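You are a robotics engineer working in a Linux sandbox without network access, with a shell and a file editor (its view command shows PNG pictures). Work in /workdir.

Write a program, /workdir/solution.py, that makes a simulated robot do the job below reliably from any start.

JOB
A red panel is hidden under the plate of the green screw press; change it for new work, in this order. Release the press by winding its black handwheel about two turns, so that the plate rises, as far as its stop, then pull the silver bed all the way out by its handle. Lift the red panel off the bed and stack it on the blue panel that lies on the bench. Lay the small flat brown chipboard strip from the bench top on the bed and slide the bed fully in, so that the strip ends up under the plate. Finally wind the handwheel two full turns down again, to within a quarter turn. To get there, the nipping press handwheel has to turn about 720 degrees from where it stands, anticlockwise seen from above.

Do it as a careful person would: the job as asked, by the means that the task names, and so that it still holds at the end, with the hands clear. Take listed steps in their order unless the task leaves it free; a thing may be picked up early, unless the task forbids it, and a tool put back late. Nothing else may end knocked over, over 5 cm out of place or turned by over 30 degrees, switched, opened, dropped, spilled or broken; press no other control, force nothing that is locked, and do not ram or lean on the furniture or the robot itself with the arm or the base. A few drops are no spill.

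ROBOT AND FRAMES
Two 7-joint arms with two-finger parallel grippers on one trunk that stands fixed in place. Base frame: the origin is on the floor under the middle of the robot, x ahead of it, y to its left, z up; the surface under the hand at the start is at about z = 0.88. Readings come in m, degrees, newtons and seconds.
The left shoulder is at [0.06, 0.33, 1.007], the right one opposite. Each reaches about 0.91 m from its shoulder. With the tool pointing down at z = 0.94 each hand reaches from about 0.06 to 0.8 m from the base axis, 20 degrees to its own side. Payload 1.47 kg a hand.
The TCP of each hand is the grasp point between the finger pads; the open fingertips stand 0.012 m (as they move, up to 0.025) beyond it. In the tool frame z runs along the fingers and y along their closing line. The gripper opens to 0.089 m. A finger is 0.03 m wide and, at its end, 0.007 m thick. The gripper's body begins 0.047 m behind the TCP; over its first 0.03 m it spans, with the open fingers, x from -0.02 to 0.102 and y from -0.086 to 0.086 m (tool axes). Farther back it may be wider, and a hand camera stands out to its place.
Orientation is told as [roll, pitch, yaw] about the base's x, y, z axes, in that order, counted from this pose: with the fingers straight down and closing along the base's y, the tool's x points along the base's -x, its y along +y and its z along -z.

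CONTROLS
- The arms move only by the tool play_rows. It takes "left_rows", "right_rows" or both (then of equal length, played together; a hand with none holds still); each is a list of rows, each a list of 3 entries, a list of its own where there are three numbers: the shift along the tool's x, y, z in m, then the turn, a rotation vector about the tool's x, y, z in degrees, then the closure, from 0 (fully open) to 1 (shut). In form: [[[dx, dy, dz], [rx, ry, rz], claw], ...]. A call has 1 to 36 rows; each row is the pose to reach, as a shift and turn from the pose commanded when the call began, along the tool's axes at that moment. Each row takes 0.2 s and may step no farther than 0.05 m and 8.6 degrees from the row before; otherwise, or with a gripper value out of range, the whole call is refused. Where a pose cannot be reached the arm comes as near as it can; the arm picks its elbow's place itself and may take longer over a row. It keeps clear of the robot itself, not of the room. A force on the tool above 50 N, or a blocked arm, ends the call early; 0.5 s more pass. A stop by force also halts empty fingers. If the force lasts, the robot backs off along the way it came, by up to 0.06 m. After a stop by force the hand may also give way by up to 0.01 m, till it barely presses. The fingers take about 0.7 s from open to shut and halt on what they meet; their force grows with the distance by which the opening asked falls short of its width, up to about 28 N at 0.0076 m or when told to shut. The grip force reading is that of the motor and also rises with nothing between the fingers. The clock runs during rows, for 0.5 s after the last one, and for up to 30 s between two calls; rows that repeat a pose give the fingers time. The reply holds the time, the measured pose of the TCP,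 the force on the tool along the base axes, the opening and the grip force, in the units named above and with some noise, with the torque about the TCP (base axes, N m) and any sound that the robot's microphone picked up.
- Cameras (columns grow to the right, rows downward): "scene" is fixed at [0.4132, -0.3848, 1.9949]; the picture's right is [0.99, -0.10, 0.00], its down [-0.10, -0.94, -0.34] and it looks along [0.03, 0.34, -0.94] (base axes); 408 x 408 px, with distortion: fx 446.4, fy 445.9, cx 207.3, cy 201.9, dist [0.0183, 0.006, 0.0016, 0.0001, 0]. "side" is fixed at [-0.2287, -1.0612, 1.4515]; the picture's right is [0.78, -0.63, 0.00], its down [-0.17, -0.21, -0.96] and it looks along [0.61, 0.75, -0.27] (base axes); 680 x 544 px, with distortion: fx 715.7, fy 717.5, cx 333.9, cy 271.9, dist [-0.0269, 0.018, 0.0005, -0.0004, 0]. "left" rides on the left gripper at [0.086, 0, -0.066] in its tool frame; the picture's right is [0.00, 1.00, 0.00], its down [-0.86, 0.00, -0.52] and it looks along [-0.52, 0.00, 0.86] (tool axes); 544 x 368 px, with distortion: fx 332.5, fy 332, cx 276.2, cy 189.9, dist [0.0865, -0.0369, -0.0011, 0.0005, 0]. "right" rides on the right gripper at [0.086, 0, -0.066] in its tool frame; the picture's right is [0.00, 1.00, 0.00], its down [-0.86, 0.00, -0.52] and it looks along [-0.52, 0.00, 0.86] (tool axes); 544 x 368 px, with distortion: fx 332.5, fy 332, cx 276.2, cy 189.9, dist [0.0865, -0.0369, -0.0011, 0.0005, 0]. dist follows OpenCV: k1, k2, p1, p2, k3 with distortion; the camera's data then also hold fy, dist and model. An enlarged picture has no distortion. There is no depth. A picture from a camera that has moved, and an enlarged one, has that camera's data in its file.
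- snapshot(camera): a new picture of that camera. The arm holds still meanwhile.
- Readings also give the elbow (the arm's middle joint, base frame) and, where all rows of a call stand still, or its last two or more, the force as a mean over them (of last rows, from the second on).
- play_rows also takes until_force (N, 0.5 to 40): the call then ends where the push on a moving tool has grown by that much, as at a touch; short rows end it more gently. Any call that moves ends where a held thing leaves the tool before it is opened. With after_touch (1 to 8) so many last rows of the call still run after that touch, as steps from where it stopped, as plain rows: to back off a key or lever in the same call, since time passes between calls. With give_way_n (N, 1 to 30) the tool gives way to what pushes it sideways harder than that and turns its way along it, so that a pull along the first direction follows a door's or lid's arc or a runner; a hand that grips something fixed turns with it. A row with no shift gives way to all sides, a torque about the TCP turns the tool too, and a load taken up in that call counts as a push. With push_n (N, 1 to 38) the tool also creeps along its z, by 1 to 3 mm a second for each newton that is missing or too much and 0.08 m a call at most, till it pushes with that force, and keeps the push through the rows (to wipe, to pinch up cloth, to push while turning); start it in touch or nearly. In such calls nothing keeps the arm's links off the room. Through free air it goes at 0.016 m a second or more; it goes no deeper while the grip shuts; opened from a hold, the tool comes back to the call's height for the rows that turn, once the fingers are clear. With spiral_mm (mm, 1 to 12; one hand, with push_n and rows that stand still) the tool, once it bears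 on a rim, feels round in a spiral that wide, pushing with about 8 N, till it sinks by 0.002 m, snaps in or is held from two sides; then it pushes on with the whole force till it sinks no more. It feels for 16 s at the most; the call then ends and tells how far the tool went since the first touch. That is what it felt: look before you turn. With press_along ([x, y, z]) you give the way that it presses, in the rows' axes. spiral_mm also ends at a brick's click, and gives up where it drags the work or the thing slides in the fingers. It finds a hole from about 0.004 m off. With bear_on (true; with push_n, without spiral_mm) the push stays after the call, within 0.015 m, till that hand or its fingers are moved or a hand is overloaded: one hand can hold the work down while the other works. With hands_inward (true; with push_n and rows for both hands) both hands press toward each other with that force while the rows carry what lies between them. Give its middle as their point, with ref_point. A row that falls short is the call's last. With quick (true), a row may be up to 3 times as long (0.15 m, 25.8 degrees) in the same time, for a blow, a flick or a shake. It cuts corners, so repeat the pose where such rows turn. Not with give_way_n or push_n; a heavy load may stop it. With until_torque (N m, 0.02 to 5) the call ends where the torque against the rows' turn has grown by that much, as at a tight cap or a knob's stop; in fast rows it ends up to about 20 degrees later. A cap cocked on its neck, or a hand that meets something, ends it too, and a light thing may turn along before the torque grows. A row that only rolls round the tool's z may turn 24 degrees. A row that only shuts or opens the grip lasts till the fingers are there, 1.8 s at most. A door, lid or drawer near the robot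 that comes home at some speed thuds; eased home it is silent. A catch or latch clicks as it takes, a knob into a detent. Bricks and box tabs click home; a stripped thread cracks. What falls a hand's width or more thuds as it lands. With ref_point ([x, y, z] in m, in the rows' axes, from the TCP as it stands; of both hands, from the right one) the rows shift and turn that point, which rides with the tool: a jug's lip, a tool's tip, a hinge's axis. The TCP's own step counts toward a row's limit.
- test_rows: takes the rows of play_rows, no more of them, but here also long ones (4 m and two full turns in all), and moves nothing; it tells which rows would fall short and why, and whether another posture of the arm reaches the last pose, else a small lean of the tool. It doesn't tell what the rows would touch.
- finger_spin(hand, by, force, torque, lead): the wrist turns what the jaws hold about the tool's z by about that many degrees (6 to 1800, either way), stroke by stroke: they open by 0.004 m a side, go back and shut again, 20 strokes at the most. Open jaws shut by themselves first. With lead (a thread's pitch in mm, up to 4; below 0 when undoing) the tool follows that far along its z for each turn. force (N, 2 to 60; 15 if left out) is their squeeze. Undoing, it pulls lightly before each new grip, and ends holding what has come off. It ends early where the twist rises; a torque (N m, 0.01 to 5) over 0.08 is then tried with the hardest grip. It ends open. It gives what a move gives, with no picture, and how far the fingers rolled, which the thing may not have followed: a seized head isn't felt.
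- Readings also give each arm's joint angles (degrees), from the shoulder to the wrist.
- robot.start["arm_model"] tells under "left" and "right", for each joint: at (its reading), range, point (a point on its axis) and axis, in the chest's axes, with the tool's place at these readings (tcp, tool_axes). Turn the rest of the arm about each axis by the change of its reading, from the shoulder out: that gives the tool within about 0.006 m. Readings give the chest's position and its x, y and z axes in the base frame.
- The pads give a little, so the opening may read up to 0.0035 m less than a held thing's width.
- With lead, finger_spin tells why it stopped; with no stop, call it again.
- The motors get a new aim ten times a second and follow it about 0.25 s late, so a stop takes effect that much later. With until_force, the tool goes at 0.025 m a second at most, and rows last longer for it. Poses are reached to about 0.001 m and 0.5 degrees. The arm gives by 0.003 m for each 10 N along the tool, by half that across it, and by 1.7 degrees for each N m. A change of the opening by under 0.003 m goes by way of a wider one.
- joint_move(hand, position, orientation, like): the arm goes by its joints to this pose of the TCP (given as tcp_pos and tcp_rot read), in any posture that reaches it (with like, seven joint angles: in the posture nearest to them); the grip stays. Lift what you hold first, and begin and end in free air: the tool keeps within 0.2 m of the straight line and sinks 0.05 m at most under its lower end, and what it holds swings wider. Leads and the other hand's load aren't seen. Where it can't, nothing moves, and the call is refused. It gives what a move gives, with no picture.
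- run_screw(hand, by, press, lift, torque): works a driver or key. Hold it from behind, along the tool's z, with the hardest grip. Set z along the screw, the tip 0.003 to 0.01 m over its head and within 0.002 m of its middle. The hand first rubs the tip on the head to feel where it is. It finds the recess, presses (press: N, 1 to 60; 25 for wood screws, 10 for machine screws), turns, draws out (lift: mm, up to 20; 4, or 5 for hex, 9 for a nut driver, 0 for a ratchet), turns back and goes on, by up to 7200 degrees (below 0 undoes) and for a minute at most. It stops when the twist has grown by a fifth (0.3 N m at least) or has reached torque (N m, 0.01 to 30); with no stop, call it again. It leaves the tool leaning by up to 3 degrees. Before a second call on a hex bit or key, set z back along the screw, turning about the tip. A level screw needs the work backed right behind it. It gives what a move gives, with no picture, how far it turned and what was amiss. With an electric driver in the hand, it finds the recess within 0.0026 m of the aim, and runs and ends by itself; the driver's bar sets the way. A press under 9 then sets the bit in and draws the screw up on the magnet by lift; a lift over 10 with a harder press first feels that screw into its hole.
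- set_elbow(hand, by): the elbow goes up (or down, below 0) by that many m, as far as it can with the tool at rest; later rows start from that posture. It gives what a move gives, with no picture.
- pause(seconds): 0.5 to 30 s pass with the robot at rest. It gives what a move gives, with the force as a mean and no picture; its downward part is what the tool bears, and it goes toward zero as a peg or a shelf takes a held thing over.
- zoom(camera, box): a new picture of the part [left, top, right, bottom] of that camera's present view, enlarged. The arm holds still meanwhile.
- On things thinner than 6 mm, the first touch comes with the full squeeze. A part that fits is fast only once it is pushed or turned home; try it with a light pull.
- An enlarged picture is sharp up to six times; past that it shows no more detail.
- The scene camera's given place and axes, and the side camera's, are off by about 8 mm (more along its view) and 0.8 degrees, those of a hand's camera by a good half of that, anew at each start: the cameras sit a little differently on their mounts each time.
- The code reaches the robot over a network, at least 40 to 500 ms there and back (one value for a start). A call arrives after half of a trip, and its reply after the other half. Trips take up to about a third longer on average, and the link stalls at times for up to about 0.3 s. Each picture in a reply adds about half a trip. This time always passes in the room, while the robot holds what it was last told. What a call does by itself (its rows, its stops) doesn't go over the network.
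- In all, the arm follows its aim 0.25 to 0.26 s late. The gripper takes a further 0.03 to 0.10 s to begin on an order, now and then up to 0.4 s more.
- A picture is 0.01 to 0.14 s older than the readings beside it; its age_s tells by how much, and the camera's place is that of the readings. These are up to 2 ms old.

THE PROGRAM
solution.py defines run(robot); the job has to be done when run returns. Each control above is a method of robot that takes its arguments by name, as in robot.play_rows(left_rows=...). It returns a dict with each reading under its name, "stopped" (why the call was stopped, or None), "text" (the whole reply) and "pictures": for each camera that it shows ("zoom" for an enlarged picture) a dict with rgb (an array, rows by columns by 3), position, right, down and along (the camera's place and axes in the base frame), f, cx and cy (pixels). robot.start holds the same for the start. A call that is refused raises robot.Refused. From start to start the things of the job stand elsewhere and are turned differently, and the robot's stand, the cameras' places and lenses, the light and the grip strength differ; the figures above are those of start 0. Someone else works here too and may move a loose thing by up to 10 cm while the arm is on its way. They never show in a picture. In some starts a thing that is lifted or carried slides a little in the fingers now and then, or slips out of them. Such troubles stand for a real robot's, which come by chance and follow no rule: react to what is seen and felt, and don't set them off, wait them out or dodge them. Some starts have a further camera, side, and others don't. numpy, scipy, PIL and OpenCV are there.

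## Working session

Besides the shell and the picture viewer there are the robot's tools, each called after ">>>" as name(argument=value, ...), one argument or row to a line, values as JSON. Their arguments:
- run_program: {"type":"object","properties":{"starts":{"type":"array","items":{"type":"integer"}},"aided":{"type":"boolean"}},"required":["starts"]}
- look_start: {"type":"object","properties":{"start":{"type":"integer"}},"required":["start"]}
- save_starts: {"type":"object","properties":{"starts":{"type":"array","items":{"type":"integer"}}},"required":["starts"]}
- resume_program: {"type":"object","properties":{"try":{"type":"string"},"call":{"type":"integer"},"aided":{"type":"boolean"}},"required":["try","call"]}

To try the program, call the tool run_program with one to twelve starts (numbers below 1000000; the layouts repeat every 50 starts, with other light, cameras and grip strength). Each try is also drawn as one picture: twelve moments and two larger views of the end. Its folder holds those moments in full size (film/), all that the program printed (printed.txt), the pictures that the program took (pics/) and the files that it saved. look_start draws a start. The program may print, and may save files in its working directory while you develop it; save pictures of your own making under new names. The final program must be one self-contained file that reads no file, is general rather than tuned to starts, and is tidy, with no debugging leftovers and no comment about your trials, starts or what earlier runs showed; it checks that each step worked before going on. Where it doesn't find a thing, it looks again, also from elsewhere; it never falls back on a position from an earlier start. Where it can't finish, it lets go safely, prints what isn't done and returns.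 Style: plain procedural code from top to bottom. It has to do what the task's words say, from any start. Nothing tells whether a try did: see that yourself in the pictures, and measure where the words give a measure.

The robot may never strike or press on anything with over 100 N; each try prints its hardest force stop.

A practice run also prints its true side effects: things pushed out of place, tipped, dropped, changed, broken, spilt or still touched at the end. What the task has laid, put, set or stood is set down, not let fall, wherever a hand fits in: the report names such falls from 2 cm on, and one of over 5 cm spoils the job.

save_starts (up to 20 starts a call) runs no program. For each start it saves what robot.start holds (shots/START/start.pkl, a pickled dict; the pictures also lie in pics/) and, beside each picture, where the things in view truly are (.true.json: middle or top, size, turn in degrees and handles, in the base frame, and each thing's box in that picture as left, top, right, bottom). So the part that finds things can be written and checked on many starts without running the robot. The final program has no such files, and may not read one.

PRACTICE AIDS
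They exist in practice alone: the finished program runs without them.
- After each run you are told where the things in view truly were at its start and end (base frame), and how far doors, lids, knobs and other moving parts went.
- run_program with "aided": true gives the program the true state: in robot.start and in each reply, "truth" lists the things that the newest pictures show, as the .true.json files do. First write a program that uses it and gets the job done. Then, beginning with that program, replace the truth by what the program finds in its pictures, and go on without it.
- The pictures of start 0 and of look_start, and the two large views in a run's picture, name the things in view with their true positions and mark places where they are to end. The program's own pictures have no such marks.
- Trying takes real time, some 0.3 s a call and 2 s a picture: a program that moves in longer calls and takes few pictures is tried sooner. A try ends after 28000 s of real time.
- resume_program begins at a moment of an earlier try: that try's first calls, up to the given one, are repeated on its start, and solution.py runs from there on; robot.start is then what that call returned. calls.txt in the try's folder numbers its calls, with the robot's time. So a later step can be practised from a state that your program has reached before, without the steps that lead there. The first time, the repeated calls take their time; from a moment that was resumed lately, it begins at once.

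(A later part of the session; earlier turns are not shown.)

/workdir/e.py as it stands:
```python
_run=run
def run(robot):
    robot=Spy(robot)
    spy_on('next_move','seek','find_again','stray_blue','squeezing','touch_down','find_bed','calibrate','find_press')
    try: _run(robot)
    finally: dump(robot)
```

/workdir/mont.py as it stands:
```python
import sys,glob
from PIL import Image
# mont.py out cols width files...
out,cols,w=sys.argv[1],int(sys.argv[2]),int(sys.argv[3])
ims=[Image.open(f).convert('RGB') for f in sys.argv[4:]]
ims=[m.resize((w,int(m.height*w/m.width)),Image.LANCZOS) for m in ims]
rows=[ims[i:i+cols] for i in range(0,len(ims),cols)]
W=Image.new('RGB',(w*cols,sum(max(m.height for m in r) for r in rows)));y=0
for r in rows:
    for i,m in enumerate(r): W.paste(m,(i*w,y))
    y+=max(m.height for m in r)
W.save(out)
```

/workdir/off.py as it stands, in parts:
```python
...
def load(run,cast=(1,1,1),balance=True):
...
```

```bash
cd /workdir && cat p7_strip.py p8_run.py
```

```text
# ---------------------------------------------------------------- the chipboard strip

STRIP_CLEAR = 0.007


def strip_pose(middle, grip, turned=0.0):
    """The hand round a strip whose top face has this middle, its fingertips level with the strip's underside.

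    Near the press the hand leans back, out of the way of the handwheel.
    """
    yaw = grip["yaw"] + turned
    offset = grip["slide"] * heading(yaw) + (fingertip(grip["span"]) - STRIP[2]) * UP
    near = ramp(press_axes(middle)[0], -0.18, -0.155) * over_bed(middle) * (middle[2] > known["bench"] + BED_HEIGHT)
    lean = about(heading(known["press"][2] + 90), -7 * near)
    return middle + lean @ offset, lean @ tool_axes(yaw)


def panel_room(points):
    """The least distance of these points from the panels that lie on the bench, taken as a stack."""
    low = points[points[:, 2] < known["bench"] + 2 * PANEL[2] + 0.004]
    panels = [known[kind] for kind in ("blue", "red") if kind in known and not on_bed(known[kind])]
    return min([beyond(low, panel).min(initial=np.inf) for panel in panels], default=np.inf)


def hand_room(pose, width, pulled, strip):
    """The least room that a hand has on its way down to this pose at the strip."""
    points = np.vstack([hand_points(drawn_back(pose, by), width) for by in (0.002, 0.045, 0.09)])
    on_bench = floor_of(strip) < known["bench"] + PANEL[2] / 2
    return min(press_room(points + 0.006 * on_bed(strip) * UP, pulled), panel_room(points) if on_bench else np.inf)


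def footing(pose, width):
    """How much bare wood there is round the fingertips of a hand in this pose, as far as it matters."""
    return min(round(known["bare_room"](hand_points(pose, width)[:9]).min(), 3), 0.012)


def strip_grips(strip, pulled, margin=0.003, spans=STRIP[1:2], hands=HANDS):
    """The ways to take the strip with the bed `pulled` out, with room for the hand, the most natural first."""
    for hand in sorted(hands, key=lambda hand: -SIDE[hand] * strip["middle"][1]):
        natural = -20 * SIDE[hand]
        for span in spans:
            yaw = natural + wrap(strip["yaw"] + (0 if span == STRIP[1] else 90) - natural, 180)
            slides = (0.0, 0.012, -0.012, 0.022, -0.022) if span == STRIP[1] else (0.0,)
            grips = [dict(hand=hand, span=span, slide=slide, yaw=way) for slide in slides
                     for way in (yaw, wrap(yaw + 180)) if abs(way) < 160]
            width = span + 2 * STRIP_CLEAR
            for grip in sorted(grips, key=lambda grip: -footing(strip_pose(strip["middle"], grip), width)):
                pose = strip_pose(strip["middle"], grip)
                if hand_room(pose, width, pulled, strip) > margin and at_ease({hand: pose}):
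                    yield grip


def strip_grip(strip, pulled, **options):
    return next(strip_grips(strip, pulled, **options), None)


def hover(hand, pose, width):
    """Bring one hand to rest over a pose, with the other one out of its way."""
    other = HANDS[hand == "left"]
    over = drawn_back(pose, 0.09)
    before = shifted(over, 0.04 * UP - 0.05 * heading(known["press"][2]))
    travel({hand: [(*before, width), over], other: [rest_pose(other)] * 2}, step=0.035, turn=7)
    settle()


def strip_from_close(hand, strip):
    """The strip as this hand sees it, at the height where it was thought to lie or a panel higher; None if gone."""
    views, raised = [look(hand)], dict(strip, middle=strip["middle"] + PANEL[2] * UP)
    return find_again("strip", views, strip) or find_again("strip", views, raised)


def touch_down(hand, pose):
    """Lower the hand till it touches; how far above the pose that happened."""
    if not play({hand: [shifted(pose, 0.01 * UP)]}, step=0.005, until_force=5):
        play({hand: [shifted(pose, -0.006 * UP)]}, step=0.0015, until_force=3)
    return known["aim"][hand][0][2] - pose[0][2]


def draw_back(hand, width):
    """Open the hand to this width and draw it back along its fingers."""
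    pose = shifted(known["aim"][hand], 0.001 * UP)
    travel({hand: [(*pose, width)] * 3 + [drawn_back(pose, 0.05)]}, step=0.015)


def strip_route(strip, grip, place):
    """The poses that take the held strip to just over `place`; onto the bed it comes crosswise and from the side."""
    goal = dict(strip, middle=place)
    turn, last = 0.0, []
    if on_bed(goal):
        turn = np.copysign(90, grip["yaw"]) + known["press"][2] - grip["yaw"]
    if on_bed(goal) and not on_bed(strip):
        goal["middle"] = on_press(-0.255, np.copysign(0.11, press_axes(strip["middle"])[1]), BED_HEIGHT + STRIP[2])
        last = [(place + 0.013 * UP, turn)]
    stages = carry_stages(strip, goal, turn, known["pulled"], 2 * PANEL[2] + 0.006,
                          lambda middle, turned: hand_points(strip_pose(middle, grip, turned), grip["span"]))
    return [strip_pose(middle, grip, turned) for middle, turned in stages + last]


def carry_strip(strip, grip, place):
    """Pick the strip up and set it down with its middle at `place`; where the hand is held up, it is put back.

    The fingers may touch down higher than the bench, where the strip has come to lie on a panel.
    """
    hand, span, yaw = grip["hand"], grip["span"], grip["yaw"]
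    width = span + 2 * STRIP_CLEAR

    def held():
        return abs(opening(hand) - span) < 0.005

    hover(hand, strip_pose(strip["middle"], grip), width)
    strip = strip_from_close(hand, strip)
    grips = strip_grips(strip, known["pulled"], 0.001, [span], [hand]) if strip else []
    grip = next((grip for grip in grips if abs(grip["yaw"] - yaw) < 30), None)
    if not grip:
        return
    pose = strip_pose(strip["middle"], grip)
    travel({hand: [drawn_back(pose, 0.09), drawn_back(pose, 0.025)]}, step=0.02)
    if touch_down(hand, pose) < 2 * PANEL[2] + 0.003:
        travel({hand: [(*shifted(known["aim"][hand], 0.001 * UP), width)]})
        set_opening(hand, span - 0.012)
        poses = strip_route(strip, grip, place)
        if held():
            play({hand: poses[:1]}, step=0.007)
        if held() and play({hand: poses[1:]}, step=0.02, turn=5) and held():
            reached = np.argmin([np.linalg.norm(stage[0] - known["aim"][hand][0]) for stage in poses])
            play({hand: poses[reached::-1]}, step=0.02, turn=5)
        if held():
            position, axes = known["aim"][hand]
            floor = known["bench"] + BED_HEIGHT * over_bed(position)
            touch_down(hand, (np.r_[position[:2], floor + fingertip(span)], axes))
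    draw_back(hand, width)


def fingertip_pose(spot, yaw, lean):
    """The shut hand with the lowest part of its fingertips on this spot, leaning back from the press."""
    axes = about(heading(known["press"][2] + 90), -lean) @ tool_axes(yaw)
    points = hand_points((np.zeros(3), axes), 0.0)
    return spot - points[points[:, 2] < points[:, 2].min() + 0.001].mean(0), axes


def pressing_pose(strip, ways):
    """Where a fingertip best presses on the strip, and in which of these ways: with room, and over bare wood."""
    def merit(option):
        pose = fingertip_pose(option[0], *option[1])
        return (min(hand_room(pose, 0.0, known["pulled"], strip), 0.012) + footing(pose, 0.0) / 2
                - 0.1 * np.linalg.norm(option[0] - strip["middle"]))

    spots = [strip["middle"] + along * heading(strip["yaw"]) + across * heading(strip["yaw"] + 90)
             for along in np.linspace(-0.028, 0.028, 9) for across in (-0.01, -0.005, 0.0, 0.005, 0.01)]
    spot, way = max(product(spots, ways), key=merit)
    return fingertip_pose(spot, *way), way


def draw_out_strip(strip, tried=0):
    """Slide the strip under a fingertip out of a corner, or off an edge, where the fingers cannot get round it.

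    Where that has been `tried` before, it is drawn another way.
    """
    hand, inward = HANDS[int(strip["middle"][1] < 0)], known["press"][2]
    ways = [(yaw, 0) for yaw in range(-90, 91, 15)] + [(inward - 90 * SIDE[hand], lean) for lean in (20, 35)]
    pose, way = pressing_pose(strip, ways)
    edge = edge_points(strip)

    def frees(shift):
        return strip_grip(dict(strip, middle=strip["middle"] + shift), known["pulled"], margin=0.008) and all(
            panel_room(edge + part * shift) > min(panel_room(edge), 0) and
            hand_room(shifted(pose, part * shift), 0.0, known["pulled"], strip) > 0.003 for part in (0.3, 0.6, 1.0))

    shifts = [length * heading(inward + aside) for length in (0.04, 0.07, 0.1)
              for aside in (180, 120, 240, 150, 210, 90, 270)]
    shifts.sort(key=lambda shift: known["bare_room"](edge + shift).min() < 0.015)
    shifts = list(islice(filter(frees, shifts), tried + 1))
    if not shifts:
        raise Trouble("the fingers cannot get at the strip")
    hover(hand, pose, 0.0)
    strip = strip_from_close(hand, strip) or strip
    if touch_down(hand, pressing_pose(strip, [way])[0]) < PANEL[2] + 0.004:
        pressed = shifted(known["aim"][hand], -0.002 * UP)
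        play({hand: [pressed] * 3 + [shifted(pressed, shifts[-1])]}, step=0.005)
    draw_back(hand, 0.0)


def wipe_strip_down(strip):
    """If the strip may be leaning on a panel, wipe it off the edge with a fingertip that skims over the panel."""
    hand, edge = HANDS[int(strip["middle"][1] < 0)], edge_points(strip)

    def room(shift):
        return np.minimum(known["bare_room"](edge + shift), 0.03)

    away = max(range(0, 360, 15), key=lambda way: np.mean(room(0.02 * heading(way)) - room(-0.02 * heading(way))))
    depth = edge @ heading(away)
    behind = edge[depth < depth.min() + 0.01].mean(0) - 0.03 * heading(away)
    pose = fingertip_pose(np.r_[behind[:2], known["bench"] + PANEL[2] + 0.005], wrap(away + 90, 180), 0)
    blocked = press_room(hand_points(pose, 0.0), known["pulled"]) < 0.005
    if room(0).min() > 0.01 or blocked or not at_ease({hand: pose}):
        return False
    hover(hand, pose, 0.0)
    touch_down(hand, pose)
    skimming = shifted(known["aim"][hand], 0.002 * UP)
    play({hand: [skimming] * 2 + [shifted(skimming, 0.07 * heading(away))]}, step=0.005, until_force=5)
    draw_back(hand, 0.0)
    return True


def laying_hands():
    """The hands that reach the middle of the bed when it is out."""
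    place = on_press(-BED_TRAVEL, 0, BED_HEIGHT + STRIP[2])
    return [hand for hand in HANDS
            if at_ease({hand: strip_pose(place, dict(span=STRIP[1], slide=0.0, yaw=-90 * SIDE[hand]))})]


def move_strip_aside(strip):
    """Bring the strip to a free place on the bench, from where a hand can take it to the bed."""
    grip = strip_grip(strip, known["pulled"], spans=STRIP[1::-1])
    if grip:
        hands = laying_hands()
        for place in sorted(free_places(STRIP, ("blue", "red")),
                            key=lambda place: np.linalg.norm(place - on_press(-0.265, 0.38, 0))):
            if (strip_grip(dict(strip, middle=place), BED_TRAVEL, margin=0.025, hands=hands)
                    and at_ease({grip["hand"]: strip_pose(place, grip)})):
                return carry_strip(strip, grip, place)
    return draw_out_strip(strip)


def clear_strip():
    """See to it that the strip lies where the fingers get round it with the bed out."""
    for _ in range(7):
        strip = seek("strip")["strip"]
        if strip is None:
            raise Trouble("the strip is not to be seen")
        if strip_grip(strip, BED_TRAVEL, margin=0.006):
            return
        move_strip_aside(strip)
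    raise Trouble("the strip does not get to a free place")


def lay_strip():
    """Lay the strip on the middle of the bed, where the plate will be over it.

    A strip that the fingers do not get may lean on something: it is wiped down, the bed is slid away, it is drawn out.
    """
    strip, misses = None, 0
    for _ in range(14):
        if known["pulled"] < BED_TRAVEL - 0.005:
            slide_bed(BED_TRAVEL)
        place = on_press(-known["pulled"], 0, BED_HEIGHT + STRIP[2])
        before, strip = strip, seek("strip")["strip"]
        if strip and on_bed(strip) and np.linalg.norm(strip["middle"] - place) < 0.028:
            return
        misses = misses + 1 if before and strip and np.linalg.norm(strip["middle"] - before["middle"]) < 0.012 else 0
        grip = strip and strip_grip(strip, known["pulled"], hands=laying_hands())
        if misses % 3 == 1 and wipe_strip_down(strip):
            continue
        if misses > 2:
            draw_out_strip(strip, misses - 3)
        elif grip and misses < 2:
            carry_strip(strip, grip, place)
        elif strip and (on_bed(strip) or (misses < 2 and strip_grip(strip, known["pulled"], spans=STRIP[1::-1]))):
            move_strip_aside(strip)
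        else:
            slide_bed(0.015)
            clear_strip()
    raise Trouble("the strip does not come to lie on the bed")


# ---------------------------------------------------------------- the job

def let_go():
    """Open both hands where they are, draw them back and bring them to rest."""
    settle()
    for hand in HANDS:
        pose, width = known["aim"][hand], min(opening(hand) + 0.02, FULL_OPENING)
        play({hand: [(*pose, width)] * 3 + [drawn_back(pose, 0.06)]}, step=0.005, until_force=15)
    settle()
    rest()


def open_press():
    wind(720, to_stop=True)
    known["open at"] = known["wound"]


def pull_bed_out():
    seek("blue", "strip")
    clear_strip()
    slide_bed(BED_TRAVEL)


def push_bed_in():
    """Slide the bed home, and make sure that the strip has gone under the plate with it."""
    for _ in range(3):
        slide_bed(0.0)
        strip = seek()["strip"]
        if not plainly_seen(strip) or np.linalg.norm(strip["middle"] - on_press(-0.1, 0, 0)) > 0.25:
            return
        if on_bed(strip) and press_axes(edge_points(strip))[0].min() > -PLATE_HALF[0]:
            return
        lay_strip()
    raise Trouble("the strip does not go under the plate")


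def close_press():
    wind(known["open at"] - 720, to_stop=False)


def check_stack():
    """Look at the stack once more, and put it right where it has been shifted meanwhile."""
    red = seek("red")["red"]
    if red is None or not is_stacked(red, known["blue"], 0.02) or stray_blue() > 0.2:
        stack_red()
    rest()


def run(robot):
    wake(robot)
    steps = [("find the press", survey),
             ("wind the plate up to its stop", open_press),
             ("pull the bed out", pull_bed_out),
             ("stack the red panel on the blue one", stack_red),
             ("lay the strip on the bed", lay_strip),
             ("slide the bed in", push_bed_in),
             ("wind the handwheel two turns down", close_press),
             ("see that the red panel is still on the blue one", check_stack)]
    setbacks = 0
    while steps and setbacks < 4:
        try:
            steps[0][1]()
            steps.pop(0)
        except (Trouble, robot.Refused, ValueError) as trouble:
            print("Setback while trying to %s: %s" % (steps[0][0], trouble))
            setbacks += 1
            try:
                let_go()
            except (Trouble, robot.Refused) as trouble:
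                print("The hands could not be drawn back: %s" % trouble)
                break
    print("Not done: " + "; ".join(name for name, _ in steps) if steps else "The job is done.")
```

```bash
cd /workdir && ls runs/037_start43 runs/037_start43/film; ls runs/037_start43/pics | wc -l; ls runs/037_start43/pics | tail -30; head -12 runs/037_start43/calls.txt; cat runs/037_start43/pics/$(ls runs/037_start43/pics | grep json | tail -1)
```

```text
runs/037_start43:
calls.txt
film
film.png
pics
printed.txt
solution.py

runs/037_start43/film:
00_0s.png
01_32s.png
02_62s.png
03_81s.png
04_116s.png
05_148s.png
06_202s.png
07_268s.png
08_342s.png
09_401s.png
10_505s.png
11_607s.png
146
240_left.json
240_left.png
245_left.json
245_left.png
251_left.json
251_left.png
254_left.json
254_left.png
257_left.json
257_left.png
263_left.json
263_left.png
268_left.json
268_left.png
273_left.json
273_left.png
279_left.json
279_left.png
282_left.json
282_left.png
285_left.json
285_left.png
288_left.json
288_left.png
291_left.json
291_left.png
296_left.json
296_left.png
297_right.json
297_right.png
1 3.7 s joint_move
2 7.3 s joint_move
3 7.6 s snapshot
4 8.0 s snapshot
5 10.0 s play_rows
6 10.3 s snapshot
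7 10.7 s snapshot
8 12.6 s play_rows
9 12.9 s snapshot
10 13.3 s snapshot
11 24.1 s play_rows
12 28.2 s play_rows
{"position": [0.4998, -0.2108, 1.305], "right": [0.0002, -1.0, 0.0051], "down": [-0.9876, 0.0006, 0.1568], "along": [-0.1568, -0.0051, -0.9876], "f": 332.5, "cx": 276.2, "cy": 189.9, "fy": 332.0, "dist": [0.0865, -0.0369, -0.0011, 0.0005, 0], "model": "radial", "age_s": 0.069}
```

```bash
cd /workdir && cat > count_picks.py <<'EOF'
import glob, json, os, numpy as np
for run in sorted(glob.glob('runs/036_*')+glob.glob('runs/037_*')):
    out=[]
    for f in sorted(glob.glob(run+'/pics/*.json')):
        b=os.path.basename(f)
        if 'true' in b or not ('left' in b or 'right' in b): continue
        d=json.load(open(f))
        p=np.array(d['position']); al=np.array(d['along']); dn=np.array(d['down'])
        z=0.86*al-0.52*dn; x=-0.52*al-0.86*dn
        tcp=p-0.086*x+0.066*z
        if z[2]<-0.93 and tcp[2]<1.06:
            out.append('%s(%.3f,%.3f,%.3f)'%(b[:-5],*tcp))
    print(run[5:], len(out), ' '.join(out))
EOF
python3 count_picks.py
```

```text
036_start30 6 108_left(0.583,0.405,0.996) 144_left(0.644,0.150,0.999) 145_right(0.645,-0.013,0.997) 180_left(0.469,-0.144,0.959) 181_right(0.548,-0.222,0.955) 218_left(0.502,0.442,0.993)
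036_start31 5 109_left(0.595,0.099,1.002) 110_right(0.594,-0.061,0.995) 147_left(0.334,-0.077,0.959) 148_right(0.332,-0.236,0.957) 184_left(0.467,0.392,0.994)
036_start32 5 110_left(0.645,0.097,0.999) 111_right(0.648,-0.062,0.999) 131_left(0.395,-0.142,0.954) 132_right(0.473,-0.220,0.960) 157_left(0.356,0.227,0.994)
036_start33 5 113_left(0.595,0.149,1.002) 114_right(0.593,-0.012,0.998) 150_left(0.446,-0.092,0.957) 151_right(0.367,-0.171,0.956) 188_left(0.359,0.510,0.998)
036_start34 7 100_left(0.553,0.181,0.996) 137_left(0.598,0.149,1.003) 138_right(0.595,-0.012,1.003) 172_left(0.477,-0.077,0.959) 173_right(0.481,-0.235,0.957) 210_left(0.476,0.395,0.995) 226_left(0.492,0.258,0.994)
036_start35 5 111_left(0.594,0.101,0.999) 112_right(0.596,-0.062,0.999) 148_left(0.446,-0.240,0.957) 149_right(0.366,-0.320,0.956) 185_left(0.398,0.146,0.995)
036_start36 5 147_left(0.595,0.051,0.999) 148_right(0.595,-0.110,0.996) 184_left(0.421,-0.138,0.957) 185_right(0.344,-0.218,0.955) 221_left(0.404,0.230,0.994)
036_start37 5 141_left(0.594,0.102,1.000) 142_right(0.596,-0.059,0.999) 178_left(0.369,-0.163,0.957) 179_right(0.445,-0.241,0.958) 216_left(0.321,0.209,0.995)
036_start38 5 113_left(0.594,0.101,1.001) 114_right(0.596,-0.059,0.997) 134_left(0.345,0.234,0.956) 135_right(0.419,0.156,0.956) 158_left(0.426,0.387,0.996)
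036_start39 5 120_left(0.644,0.149,1.000) 121_right(0.645,-0.014,0.998) 156_left(0.393,-0.114,0.960) 157_right(0.470,-0.195,0.954) 197_left(0.338,0.388,0.993)
037_start40 5 113_left(0.597,0.101,1.001) 114_right(0.593,-0.064,0.998) 134_left(0.322,-0.250,0.968) 135_right(0.402,-0.332,0.969) 159_left(0.379,0.268,0.994)
037_start41 7 135_left(0.594,0.050,1.003) 136_right(0.596,-0.110,0.998) 172_left(0.508,-0.201,0.957) 173_right(0.453,-0.354,0.957) 192_left(0.334,-0.103,0.967) 193_right(0.415,-0.179,0.967) 228_left(0.385,0.265,0.994)
037_start42 5 112_left(0.594,0.100,1.001) 113_right(0.595,-0.059,0.998) 149_left(0.352,-0.075,0.959) 150_right(0.355,-0.233,0.956) 186_left(0.273,0.108,0.996)
037_start43 5 119_left(0.595,0.148,1.002) 120_right(0.594,-0.009,0.999) 156_left(0.483,-0.072,0.958) 157_right(0.478,-0.237,0.957) 193_left(0.486,0.219,0.995)
037_start44 5 113_left(0.593,0.149,1.000) 114_right(0.595,-0.009,1.000) 134_left(0.420,0.310,0.958) 135_right(0.342,0.229,0.957) 161_left(0.317,0.127,0.994)
037_start45 5 111_left(0.594,0.100,1.001) 112_right(0.598,-0.064,0.998) 148_left(0.356,-0.126,0.958) 149_right(0.353,-0.285,0.958) 184_left(0.517,0.165,0.994)
037_start46 5 110_left(0.597,0.154,1.001) 111_right(0.593,-0.010,0.998) 147_left(0.338,-0.066,0.957) 148_right(0.433,-0.200,0.957) 184_left(0.291,0.344,0.994)
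037_start47 4 121_left(0.642,0.049,0.999) 122_right(0.646,-0.111,0.999) 143_right(0.493,0.205,0.958) 168_left(0.421,0.088,0.995)
037_start48 5 116_left(0.595,0.103,1.000) 117_right(0.596,-0.063,1.002) 153_left(0.331,-0.073,0.956) 154_right(0.330,-0.233,0.958) 190_left(0.310,0.123,0.996)
037_start49 3 122_left(0.594,0.101,0.999) 123_right(0.596,-0.060,0.997) 148_left(0.291,0.328,0.988)
```

```bash
cd /workdir && cat p4_press.py | sed -n 1,175p; sed -n 1,228p p1_motion.py | grep -n "def play" -A45
```

```text
# ---------------------------------------------------------------- first look

def rest(hands=HANDS):
    """Raise the hands straight up and take them to their resting places, open; by their joints where need be."""
    routes = {}
    for hand in hands:
        position, axes = known["aim"][hand]
        routes[hand] = [(np.r_[position[:2], max(position[2], known["bench"] + 0.12)], axes),
                        (*rest_pose(hand), FULL_OPENING)]
    ended = play(routes)
    if ended and min(known["aim"][hand][0][2] for hand in hands) < known["bench"] + 0.1:
        raise Trouble("a hand cannot be raised: " + ended)
    for hand in hands if ended else []:
        repose(hand, rest_pose(hand))
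    straighten(hands)


def survey():
    """Look over the bench with both hand cameras, calibrate them, and find the press."""
    pictures = known["robot"].start["pictures"]
    views = [as_view(hand, pictures[hand]) for hand in HANDS if hand in pictures]
    for hand in HANDS:
        repose(hand, rest_pose(hand))
    for hand in HANDS:
        views.append(look(hand))
        balance_white(views[-1])
    first_of_press = len(views)
    for sideways, turned in ((0.0, 0), (0.07, 10), (-0.07, -10)):
        for (x, y, z), yaw, lean in (((0.53, 0.17, 1.31), 12, 62), ((0.46, 0.17, 1.11), 15, 45)):
            travel({hand: [(np.array([x, y * SIDE[hand] + sideways, z]), tool_axes(turned - yaw * SIDE[hand], lean),
                            FULL_OPENING)] for hand in HANDS})
            views += [look(hand) for hand in HANDS]
        if calibrate(views) >= 60:
            known["press"] = find_press(views[first_of_press:])
            if known["press"] is not None:
                return views
    raise Trouble("the press was not found")


def seek(*kinds):
    """Look over the bench for the loose things, from further places as long as one of `kinds` is not plainly seen."""
    views, found, wanted = [], {}, ("blue", "red", "strip")
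    for along, y, height, lean in ((-0.30, 0.21, 0.33, 22), (-0.37, 0.15, 0.24, 25), (-0.30, 0.37, 0.27, 15),
                                   (-0.27, 0.13, 0.20, 15)):
        x, _, z = on_press(along, 0, height)
        travel({hand: [(np.array([x, y * SIDE[hand], z]), tool_axes(0, lean), FULL_OPENING)] for hand in HANDS})
        settle()
        if not views:
            straighten(HANDS)
        views += [look(hand) for hand in HANDS]
        for kind in wanted:
            found[kind] = find_lying(kind, views)
            if found[kind] and (kind in kinds or plainly_seen(found[kind])):
                known[kind] = found[kind]
        wanted = [kind for kind in kinds if not plainly_seen(found[kind])]
        if not wanted:
            break
    known.update(bare_room=bare_room(views), views=views)
    return found


# ---------------------------------------------------------------- the handwheel

def wheel_hands():
    """The hand that turns the wheel, which is the one from the farther shoulder, and the hand that watches."""
    return HANDS if known["press"][1] < -0.005 else HANDS[::-1]


def rim_pose(angle, clear=0.0):
    """The hand, level, with the rim between its fingers at this angle from the front, or `clear` outside it.

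    It points straight at the press, not along its arm, so that the wrist stays well bent all through a stroke.
    """
    side = SIDE[wheel_hands()[0]]
    radius = WHEEL_RADIUS + 0.002 + clear
    position = on_press(-radius * np.cos(np.radians(angle)), -radius * np.sin(np.radians(angle)), WHEEL_HEIGHT)
    yaw = known["press"][2] + 2 * side + 0.1 * angle
    return position, np.column_stack([heading(yaw - 90 * side), -side * UP, heading(yaw)])


def wheel_standby(angle=0.0):
    return shifted(rim_pose(angle, 0.1), 0.04 * UP)


def watch_pose(aside=0.0):
    side = SIDE[wheel_hands()[1]]
    return on_press(-0.25, side * (0.16 + aside), 0.45), tool_axes(known["press"][2] - side * (31 + 150 * aside), 80)


def read_wheel():
    """Bring the count of how far the wheel has been turned up to date, from where its peg is seen."""
    hand = wheel_hands()[1]
    for aside in (0.0, 0.05, -0.05):
        if np.linalg.norm(known["aim"][hand][0] - watch_pose(aside)[0]) > 0.01:
            travel({hand: [(*watch_pose(aside), FULL_OPENING)]})
        peg = find_peg(look(hand))
        if peg is not None:
            known["wound"] += wrap(peg - known.get("peg", peg))
            known["peg"] = peg
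            return
    raise Trouble("the handwheel's peg is not to be seen")


def angle_on_rim(hand):
    offset = on_press(0, 0, 0) - known["aim"][hand][0]
    return wrap(np.degrees(np.arctan2(offset[1], offset[0])) - known["press"][2])


def off_rim(hand):
    """The route by which the hand opens and draws straight out from the wheel."""
    position, axes = known["aim"][hand]
    if np.linalg.norm(position - on_press(0, 0, WHEEL_HEIGHT)) > WHEEL_RADIUS + 0.045:
        return []
    return [(position, axes, 0.045), (rim_pose(angle_on_rim(hand), 0.055)[0], axes)]


def leave_rim(hand):
    travel({hand: off_rim(hand) + [wheel_standby(angle_on_rim(hand)), wheel_standby()]})
    settle()


def take_rim(hand, angle, width):
    route, now = off_rim(hand), angle_on_rim(hand)
    route += [rim_pose(part, 0.055) for part in np.linspace(now, angle, int(abs(angle - now) / 15) + 2)[1:]]
    route += [rim_pose(angle, 0.025), rim_pose(angle, 0.008), rim_pose(angle), (*rim_pose(angle), width)]
    return play({hand: route}) is None and 0.012 < opening(hand) < 0.024


def feel_for_stop(hand, last):
    """Turn the held wheel slowly on, up to the angle `last`; True where it is held up twice at the same place."""
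    set_opening(hand, 0.006)
    while last - angle_on_rim(hand) > 3:
        begun = angle_on_rim(hand)
        ended = play({hand: [rim_pose(angle) for angle in np.arange(begun + 2, last + 0.1, 2.0)]}, until_force=14)
        if not ended or "force" not in ended:
            return False
        if angle_on_rim(hand) - begun < 2.5:
            return True
    return False


def wind(goal, to_stop):
    """Turn the wheel by its rim, stroke by stroke, to `goal` degrees anticlockwise of where it first stood.

    With `to_stop` it is eased against its stop, which is to come at about that angle.
    The strokes keep to the front of the wheel, where the lower finger is clear of the press's crossbar. The grip is
    light, so that the rim can swivel in it, and is made firmer only where the wheel does not follow.
    """
    hand, watcher = wheel_hands()
    way = 1 if to_stop else -1
    first, last = -40 * way, 40 * way
    rest()
    travel({watcher: [(*watch_pose(), FULL_OPENING)], hand: [(*wheel_standby(), 0.045)]})
    straighten([hand])
    read_wheel()
    at_stop, idle, width = False, 0, 0.0148
    while not (at_stop if to_stop else way * (goal - known["wound"]) < 8):
        before = known["wound"]
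        remaining = way * (goal - before)
        if idle == 4 or remaining < -120:
            raise Trouble("the handwheel does not turn as it should")
        start = first
        if abs(wrap(known["peg"] - start)) < 33:
            start = known["peg"] + 33 * way
        span = float(np.clip(remaining - 10 * to_stop, 0, way * (last - start)))
        stroke = 0.0
        if take_rim(hand, start, width):
            angles = start + way * np.linspace(0, span, int(span / 12) + 2)[1:]
            ended = play({hand: [rim_pose(angle) for angle in angles]}) if span > 0 else None
            stroke = way * (angle_on_rim(hand) - start)
            if to_stop and not ended:
                at_stop = feel_for_stop(hand, min(last, start + span + 36))
            if ended or known["reply"][hand + "_joint angles"][5] < 28:
                leave_rim(hand)
140:def play(routes, step=0.045, turn=8.3, **options):
141-    """Lead the hands through their routes together; returns why the motion ended early, or None.
142-
143-    A route is a list of poses (position, axes); a third entry sets the opening from there on.
144-    """
145-    rows = {hand: [] for hand in routes}
146-    last = {hand: known["aim"][hand] for hand in routes}
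147-    width = {hand: known["width"][hand] for hand in routes}
148-    for goals in zip(*routes.values()):
149-        count = 1
150-        for hand, goal in zip(routes, goals):
151-            count = max(count, np.linalg.norm(goal[0] - last[hand][0]) / step,
152-                        angle_between(goal[1], last[hand][1]) / turn)
153-        count = int(np.ceil(count - 1e-6))
154-        for hand, goal in zip(routes, goals):
155-            position, axes = last[hand]
156-            swing = Rotation.from_matrix(axes.T @ goal[1]).as_rotvec()
157-            width[hand] = goal[2] if len(goal) > 2 else width[hand]
158-            for part in np.arange(1, count + 1) / count:
159-                rows[hand].append((position + part * (goal[0] - position),
160-                                   axes @ Rotation.from_rotvec(part * swing).as_matrix(), width[hand]))
161-            last[hand] = goal[:2]
162-    for first in range(0, len(next(iter(rows.values()))), 36):
163-        batch = {hand: rows[hand][first:first + 36] for hand in routes}
164-        arguments = {}
165-        for hand in routes:
166-            origin, axes = known["aim"][hand]
167-            arguments[hand + "_rows"] = [
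168-                [(axes.T @ (p - origin)).tolist(), Rotation.from_matrix(axes.T @ r).as_rotvec(degrees=True).tolist(),
169-                 float(np.clip(1 - w / FULL_OPENING, 0, 1))] for p, r, w in batch[hand]]
170-        reply = known["reply"] = known["robot"].play_rows(**arguments, **options)
171-        ended = reply["stopped"] or ("out of reach" if "out of reach" in reply["text"] else None)
172-        for hand in routes:
173-            if "on the row's line" in reply["text"]:
174-                known["aim"][hand] = nearest_on([known["aim"][hand]] + batch[hand], measured(hand)[0])
175-            else:
176-                known["aim"][hand] = measured(hand) if ended else batch[hand][-1][:2]
177-            known["width"][hand] = batch[hand][-1][2]
178-            if ended and len({row[2] for row in batch[hand]}) > 1:
179-                known["width"][hand] = opening(hand)
180-        if ended:
181-            return ended
182-    return None
183-
184-
185-def travel(routes, **options):
```

```bash
cd /workdir && python3 - <<'EOF'
import glob
for run in ['036_start30','036_start34','036_start37','036_start36','037_start41','036_start32']:
    L=[l.split() for l in open('runs/%s/calls.txt'%run)]
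    prev=0; s=[]
    for n,t,_,name,*r in L:
        t=float(t); d=t-prev; prev=t
        s.append({'play_rows':'%.1f'%d,'snapshot':'S','joint_move':'J%.0f'%d}.get(name,name)+('' if int(n)%20 else '[#%s %.0fs]'%(n,t)))
    print(run,' '.join(s),'\n')
EOF
python3 mont.py /tmp/m34.png 3 500 runs/036_start34/pics/210_left.png runs/036_start34/pics/226_left.png runs/036_start34/pics/100_left.png; ls runs/036_start34/film
```

```text
036_start30 J4 J4 S S 2.1 S S 2.0 S S 12.0 4.1 J2 S 3.9 2.1 1.2 S 6.3 1.8[#20 48s] 2.9 pause S 3.8 2.2 1.2 S 5.3 2.2 1.2 S 5.7 2.2 1.2 S 5.5 2.2 1.2 S 6.5[#40 94s] 2.8 1.4 S 5.5 2.2 1.2 S 5.5 2.2 1.2 S 5.9 1.9 1.2 2.4 S 5.7 1.4 1.3 S[#60 138s] 3.9 pause S 3.9 2.2 pause S S 17.0 pause S S 20.6 pause S 4.8 2.6 3.0 2.2 3.0[#80 208s] pause S S 18.2 pause S 2.4 1.4 2.8 1.0 1.2 1.6 2.6 1.6 2.5 2.2 3.0 pause S S[#100 254s] 16.8 3.8 S 1.9 2.8 1.4 2.8 4.7 1.5 1.3 S 3.9 pause S S 24.1 pause S S 4.3[#120 328s] 2.6 2.6 2.6 1.4 6.7 1.0 2.4 1.6 1.5 2.9 pause S S 20.7 3.8 S 2.7 2.1 1.3 1.8[#140 388s] 2.6 1.6 S 4.4 pause S S 18.2 pause S S 4.2 2.7 2.4 2.8 1.4 5.1 1.0 1.5 1.7[#160 442s] 1.5 3.1 pause S S 24.5 J3 3.3 S 2.8 2.0 1.4 1.6 4.7 1.4 1.4 S 4.3 pause S[#180 501s] S 29.9 pause S 2.1 1.4 2.6 1.8 1.1 1.7 6.9 1.0 2.3 2.2 3.0 pause S S 24.7 3.8[#200 590s] S 2.8 2.0 1.2 2.8 4.9 2.6 2.1 S 3.7 pause S S 24.2 4.3 J2 S 3.6 2.3 S[#220 652s] 5.3 1.9 2.4 pause S 3.7 2.2 S 5.5 1.6 2.7 pause S 4.6 1.9 3.0 pause S 3.9 1.6[#240 697s] 2.4 pause S 3.5 1.8 S 5.8 1.5 2.6 pause S 3.9 2.3 S 5.7 2.2 S 5.7 2.5 S[#260 741s] 5.5 2.2 S 4.7 1.4 S 3.5 pause S 4.6 J2 1.4 pause S S 24.1 

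036_start34 J4 J4 S S 2.0 S S 1.8 S S 9.1 3.5 J2 S 3.8 2.6 0.9 S 5.6 2.1[#20 44s] 1.2 S 5.6 2.3 1.1 S 5.1 2.1 1.1 S 5.3 1.7 1.1 S 5.1 2.2 0.9 S 5.1 2.2[#40 87s] 0.9 S 4.8 2.0 3.1 pause S 3.5 2.0 2.5 pause S 4.0 2.6 1.1 S 4.8 1.4 1.1 2.4[#60 126s] S 4.7 1.1 1.4 S 2.8 pause S 4.4 2.1 pause S S 13.8 pause S S 19.8 pause S[#80 184s] 2.3 1.4 3.3 0.9 1.1 2.3 5.2 1.5 2.4 2.1 3.9 pause S S 12.9 3.7 S 2.6 2.0 1.3[#100 234s] 2.7 4.2 1.4 1.3 S 3.5 pause S S 22.2 pause S S 3.5 2.5 2.5 2.5 1.4 6.3 0.9[#120 293s] 2.6 1.5 1.3 2.6 pause S S 16.9 3.0 S 2.0 1.9 1.4 2.5 2.5 1.5 S 4.2 pause S[#140 341s] S 14.7 pause S S 4.0 2.7 2.7 2.6 1.5 4.8 0.9 1.6 1.7 1.4 2.1 pause S S 17.5[#160 403s] 3.7 S 2.7 2.6 1.4 2.5 4.2 1.3 1.5 S 3.5 pause S S 24.8 pause S 2.2 1.3 2.8[#180 461s] 0.9 1.3 1.6 3.3 2.2 2.7 pause S S 24.6 pause S 2.1 1.4 2.7 0.9 1.2 1.5 4.3 1.0[#200 516s] 2.3 2.1 3.1 pause S S 19.8 2.9 S 1.7 1.9 1.4 2.7 4.7 2.0 2.1 S 4.3 pause S[#220 571s] S 19.9 4.1 S 4.5 2.1 S 5.5 2.3 S 5.1 1.6 2.9 pause S 4.0 1.5 3.3 pause S[#240 632s] 3.1 2.2 S 5.0 2.0 S 4.8 1.8 2.9 pause S 3.3 2.1 S 4.9 2.1 S 5.1 1.3 2.7[#260 678s] pause S 4.3 1.5 3.3 pause S 3.3 1.7 2.5 pause S 3.9 1.7 3.1 pause S 3.4 1.3 S[#280 714s] 4.9 1.6 S 4.0 pause S 4.4 2.1 pause S S 22.1 

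036_start37 J4 J4 S S 2.0 S S 1.8 S S 10.7 3.5 J2 S 3.2 1.9 2.1 pause S 3.2[#20 42s] 2.2 1.1 S 5.1 1.6 2.2 pause S 3.2 2.2 1.2 S 5.1 2.1 1.1 S 5.5 1.7 1.1 S[#40 79s] 4.7 1.7 3.5 pause S 3.1 1.7 2.7 pause S 3.3 1.8 2.1 pause S 3.7 1.7 3.3 pause S[#60 118s] 3.0 2.1 1.1 S 5.1 2.4 2.7 pause S 2.7 1.5 2.5 pause S 3.8 0.9 1.1 2.3 S 5.1[#80 158s] 1.1 1.3 S 2.9 pause S 4.4 1.3 pause S S 15.8 pause S S 16.4 3.7 S 2.5 1.9[#100 214s] 1.3 2.7 4.4 1.3 1.3 S 3.5 pause S S 25.8 pause S S 3.5 2.5 2.5 2.5 1.3 6.4[#120 277s] 0.9 2.5 1.5 2.1 2.7 pause S S 19.4 3.1 S 1.9 1.9 1.3 1.7 1.7 1.5 S 3.4 pause[#140 326s] S S 17.7 pause S S 4.3 2.6 2.3 2.5 1.4 8.0 0.9 1.4 1.5 1.3 3.1 pause J2 S[#160 379s] S 22.1 3.0 S 1.8 2.7 1.3 1.5 4.9 1.3 1.3 S 3.5 pause S S 26.5 pause S 2.2[#180 455s] 1.3 2.9 0.9 1.3 1.7 8.1 1.7 0.9 2.4 2.1 3.7 pause S S 26.3 3.0 S 1.9 1.9 1.3[#200 518s] 2.7 4.5 2.3 1.3 S 4.2 pause S S 22.3 4.1 J2 S 3.0 1.4 2.5 pause S 3.0 1.7[#220 577s] 2.3 pause S 3.1 1.4 3.2 pause S 3.7 1.4 2.7 pause S 3.0 1.6 3.1 pause S 3.0 1.4[#240 613s] 3.4 pause S 3.2 2.2 S 4.9 2.1 S 4.4 1.4 3.1 pause S 2.6 1.3 S 5.4 1.8 2.9[#260 655s] pause S 3.0 2.3 2.9 pause S 3.1 1.7 2.3 pause S 3.3 1.5 2.4 pause S 3.2 1.4 2.3[#280 690s] pause S 4.0 1.5 3.3 pause S 3.5 1.5 3.0 pause S 3.3 1.7 2.1 pause S 3.6 1.5 S[#300 725s] 3.7 1.1 S 3.3 pause S 3.7 1.5 pause S S 23.3 

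036_start36 J4 J4 S S 1.9 S S 1.7 S S 11.4 4.0 J2 S 3.0 1.2 3.2 pause S 3.0[#20 41s] 1.5 2.2 pause S 3.1 2.0 1.0 S 4.7 1.2 2.4 pause S 3.0 1.8 2.1 pause S 3.0 2.0[#40 75s] 1.0 S 5.1 1.8 2.4 pause S 2.7 1.8 1.1 S 5.9 1.5 3.0 pause S 3.5 2.0 0.8 S[#60 110s] 4.7 2.0 1.0 S 5.2 1.6 2.7 pause S 2.9 1.4 2.9 pause S 3.0 1.4 2.4 pause S 3.8[#80 148s] 2.0 1.0 S 4.6 0.7 1.0 2.2 1.1 S 3.2 pause S 3.6 2.0 pause S S 16.7 pause S[#100 190s] S 18.1 3.6 S 2.4 1.8 1.2 2.6 4.5 2.0 1.3 S 3.2 pause S S 25.4 pause S S[#120 259s] 3.1 2.4 2.3 2.4 1.2 6.1 0.7 2.1 1.4 1.2 3.0 pause S S 15.7 J2 3.6 S 2.4 1.8[#140 312s] 1.2 1.5 1.7 1.9 S 3.4 pause S S 17.7 pause S S 3.4 2.3 2.3 2.4 1.2 4.4 0.8[#160 359s] 1.8 1.4 1.4 3.1 pause S S 22.1 2.9 S 1.7 1.8 1.2 1.4 4.5 1.2 1.2 S 4.0 pause[#180 411s] S S 21.9 pause S 2.0 1.1 2.5 0.8 1.0 1.4 5.4 0.9 1.6 2.0 3.7 pause S S 18.9[#200 477s] J2 2.8 S 1.6 1.8 1.2 2.6 4.3 1.2 1.2 S 3.4 pause S S 21.4 3.4 J3 S 3.0[#220 532s] 2.0 S 4.8 2.0 S 4.9 2.0 S 4.9 1.9 S 4.5 2.0 S 4.9 1.8 2.4 pause S 3.0[#240 574s] 2.0 S 5.3 2.0 S 5.7 1.8 2.7 pause S 3.1 2.0 S 4.4 1.0 S 3.6 pause S 3.5[#260 614s] 1.4 pause S S 21.4 

037_start41 J4 J4 S S 2.0 S S 1.8 S S 10.1 3.4 J3 S 3.0 2.1 1.1 S 5.8 2.1[#20 44s] 0.9 S 5.1 1.3 3.1 pause S 3.3 2.1 1.1 S 5.3 2.1 0.9 S 5.0 1.5 0.9 S 5.0[#40 83s] 1.7 2.1 pause S 3.4 2.1 0.9 S 5.5 1.7 2.1 pause S 3.3 1.6 2.1 pause S 3.3 2.1[#60 120s] 1.1 S 5.8 1.4 3.0 pause S 3.1 2.1 0.9 1.3 S 4.8 1.2 2.4 2.0 S 2.7 pause S[#80 155s] 3.7 J3 1.3 pause S S 13.8 pause S S 16.0 2.9 S 1.8 1.9 1.1 2.7 4.3 1.9 1.3[#100 214s] S 4.1 pause S S 34.0 pause S S 3.6 2.4 2.6 2.5 1.3 6.4 0.9 2.7 1.6 1.4 2.9[#120 284s] pause S S 17.0 2.9 S 1.6 1.9 1.3 2.1 1.3 1.3 S 4.2 pause S S 17.9 pause S[#140 340s] S 2.7 2.3 2.5 2.7 1.3 3.7 0.9 1.3 1.5 1.3 3.2 pause S S 15.9 pause S S 2.7[#160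 386s] 2.3 2.5 2.7 1.1 2.3 1.0 1.2 1.5 1.3 2.5 pause S S 10.9 3.0 S 1.6 1.9 1.3 2.1[#180 427s] 4.2 1.3 1.3 S 3.2 pause S S 13.7 pause S 2.0 1.3 2.8 0.9 1.1 1.5 6.4 0.9 2.1[#200 473s] 2.1 3.0 pause S S 11.5 2.9 S 1.7 1.9 1.3 2.7 4.6 2.1 2.0 S 3.2 pause S S[#220 516s] 13.8 3.3 J2 S 3.0 1.6 2.1 pause S 3.1 2.1 S 5.7 2.1 S 4.6 2.1 S 4.9 2.1[#240 571s] S 5.0 2.1 S 4.7 2.1 S 5.1 2.1 S 5.0 2.1 S 4.3 1.5 S 3.5 pause S 3.6[#260 614s] 2.1 pause S S 17.2 

036_start32 J4 J4 S S 1.9 S S 1.7 S S 10.6 3.4 J2 S 3.9 2.5 0.9 S 5.1 2.6[#20 44s] 0.8 S 5.9 2.6 1.1 S 6.4 2.1 1.1 S 4.7 1.8 1.0 S 5.4 2.6 1.0 S 5.5 2.0[#40 88s] 0.9 S 5.1 2.1 1.0 S 5.3 2.1 1.0 S 5.3 1.7 0.9 2.2 S 6.2 1.0 1.3 S 3.7[#60 129s] pause S 4.6 2.0 pause S S 18.4 pause S S 16.7 3.8 S 1.8 1.9 1.2 2.7 4.7 2.1[#80 193s] 1.2 S 4.1 pause S S 26.2 pause S S 3.4 2.5 2.5 2.4 1.2 6.3 0.9 2.5 1.4 1.3[#100 252s] 3.4 pause S S 22.0 pause S S 3.8 2.2 2.3 2.6 1.3 7.9 1.0 0.9 1.2 1.4 2.0 2.6[#120 310s] pause S S 23.9 pause S S 24.5 pause S 2.1 1.3 2.5 0.8 1.1 1.7 6.5 0.8 2.2 2.1[#140 384s] 3.6 pause J2 S S 25.8 2.8 S 2.5 1.8 1.2 2.7 4.3 2.1 1.6 S 4.1 pause S S[#160 442s] 25.8 4.1 S 3.7 1.6 2.4 pause S 4.4 1.6 3.0 pause S 3.6 2.5 S 5.7 2.5 S 5.6[#180 511s] 2.6 S 5.2 1.5 S 5.3 2.1 S 6.0 2.6 S 5.6 2.6 S 5.5 2.0 S 5.3 1.2 2.4[#200 562s] pause S 3.9 1.8 S 3.8 pause S 3.7 2.1 pause S S 24.8 

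00_0s.png
01_28s.png
02_51s.png
03_85s.png
04_113s.png
05_161s.png
06_204s.png
07_292s.png
08_377s.png
09_500s.png
10_626s.png
11_756s.png
```

View /tmp/m34.png

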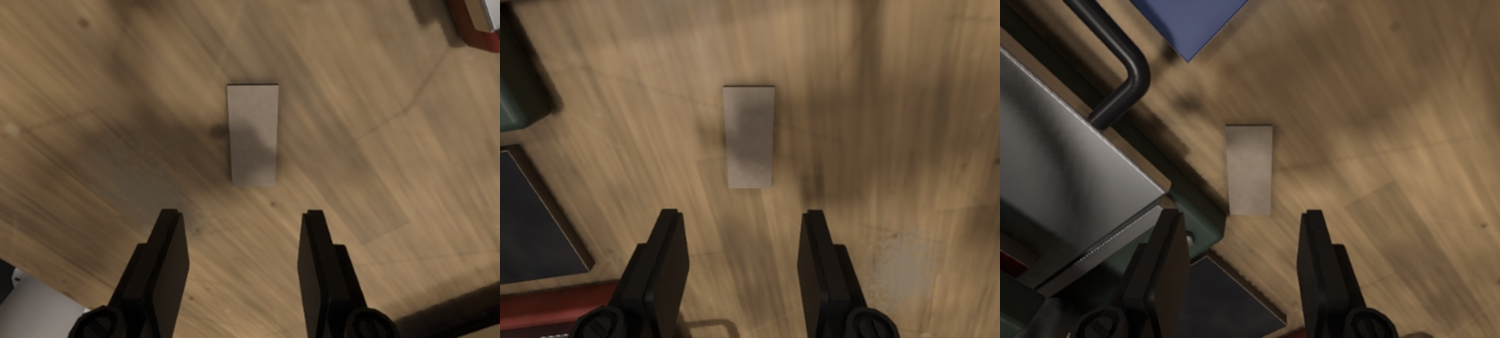

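```bash
cd /workdir && cat build.sh && cat sum.py | head -40 && sh build.sh && wc -l solution.py
```

```text
cat p[0-9]_*.py dev.py e.py > solution.py; python3 -m py_compile solution.py; date
# anomalies of a batch: sum.py 020
import sys,glob,re,collections
for f in sorted(glob.glob(f'/workdir/runs/{sys.argv[1]}_*/log.txt')):
    L=open(f).read().split('\n'); c=collections.Counter(); who=''
    for l in L:
        m=re.match(r'(\d+) t=(\S+) (\S+)',l)
        if m:
            who=m.group(3)
            for k,n in(('carry_panel>settle','carry'),('strip_from_close>look','hover'),('read_bed>look','bedlook'),('read_wheel>look','wheel'),('seek>settle','seek'),('straighten>repose','straighten')):
                if k in who: c[n]+=1
        if 'REFUSED' in l: c['REFUSED']+=1
        if l.startswith('    >'):
            w=who.split('>')[-1]
            if 'held thing' in l: c['left@'+w]+=1
            elif 'leant' in l: c['LEANT@'+w]+=1
            elif 'reach' in l: c['REACH@'+w]+=1
            elif 'blocked' in l: c['BLOCKED@'+w]+=1
            elif 'its limit' in l: c['LIMIT@'+w]+=1
            elif 'thud' in l: c['thud@'+w]+=1
            elif 'by as much as was asked' not in l: c['?'+l[6:40]+'@'+w]+=1
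    print(f.split('/')[-2],' '.join(f'{k}:{v}' for k,v in c.items()))
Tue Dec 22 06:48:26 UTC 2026
1589 solution.py
```

>>> run_program(
  starts=[30],
  aided=true,
)

```text
start 30: the program ran to its end; ended at 672 s after 251 calls; force stops 0; side effects: none; picture: runs/038_start30/film.png
truly, at the start (base frame, m): nipping press handwheel middle [0.783, 0.07, 1.146], turned to 719.6 degrees (shut 0.0, open 1080.0); nipping press bed middle [0.757, 0.07, 0.917], slid to 0.0 (shut 0.0, open 0.15); paper-faced lid panel middle [0.462, -0.009, 0.885], turned 48.0 degrees; chipboard offcut middle [0.588, 0.442, 0.882], turned 6.0 degrees
truly, at the end (base frame, m): nipping press handwheel middle [0.783, 0.069, 1.146], turned to 716.4 degrees (shut 0.0, open 1080.0); nipping press bed middle [0.757, 0.07, 0.917], slid to -0.0 (shut 0.0, open 0.15); paper-faced lid panel middle [0.462, -0.008, 0.895], turned -133.0 degrees; paper-faced lid panel middle [0.462, -0.009, 0.885], turned 48.0 degrees; chipboard offcut middle [0.796, 0.071, 0.925], turned -1.0 degrees; foil press switch middle [0.733, 0.435, 1.108], turned to -8.0 degrees (shut -8.0, open 8.0); foil press dial middle [0.728, 0.512, 1.108], turned to -60.0 degrees (shut -60.0, open 60.0); sanding block middle [0.67, -0.37, 0.895], turned 0.0 degrees; foil press lever middle [0.83, 0.383, 1.26], turned to -0.0 degrees (shut 0.0, open 60.0); empty tape core middle [0.645, -0.48, 0.889], turned -90.0 degrees
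truly, parts that move: nipping press handwheel turns from 0 (shut) to 1080 (open) degrees: 719.6 at the start, -0 to 719.6 on the way, 716.4 at the end; nipping press bed slides from 0 (shut) to 150 (open) mm: 0 at the start, 0 to 150 on the way, -0 at the end; foil press switch turns from -8 (shut) to 8 (open) degrees: -8 at the start, -8 to -8 on the way, -8 at the end; foil press dial turns from -60 (shut) to 60 (open) degrees: -60 at the start, -60 to -60 on the way, -60 at the end; foil press lever turns from 0 (shut) to 60 (open) degrees: -0 at the start, -0 to -0 on the way, -0 at the end; panels drawer slides from 0 (shut) to 340 (open) mm: 0 at the start, 0 to 0 on the way, 0 at the end; nipping press platen slides from 0 (shut) to 27 (open) mm: 18 at the start, 0 to 18 on the way, 17.9 at the end; hot foil head slides from 0 (shut) to 40 (open) mm: -0 at the start, -0 to -0 on the way, -0 at the end
The job is done.
```

```bash
cd /workdir && cp v/final_036.py solution.py && cmp solution.py runs/037_start43/solution.py && cmp solution.py runs/036_start30/solution.py && echo "final restored, identical to the tried file" && python3 sum.py 038 && grep -nE "open\(|truth|import " solution.py
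```

```text
final restored, identical to the tried file
038_start30 straighten:4 wheel:27 seek:11 hover:2 bedlook:8 carry:2 left@wind:3
2:from itertools import islice, product
4:import cv2
5:import numpy as np
6:from scipy.ndimage import map_coordinates
7:from scipy.optimize import least_squares, linprog, minimize
8:from scipy.spatial.transform import Rotation
```

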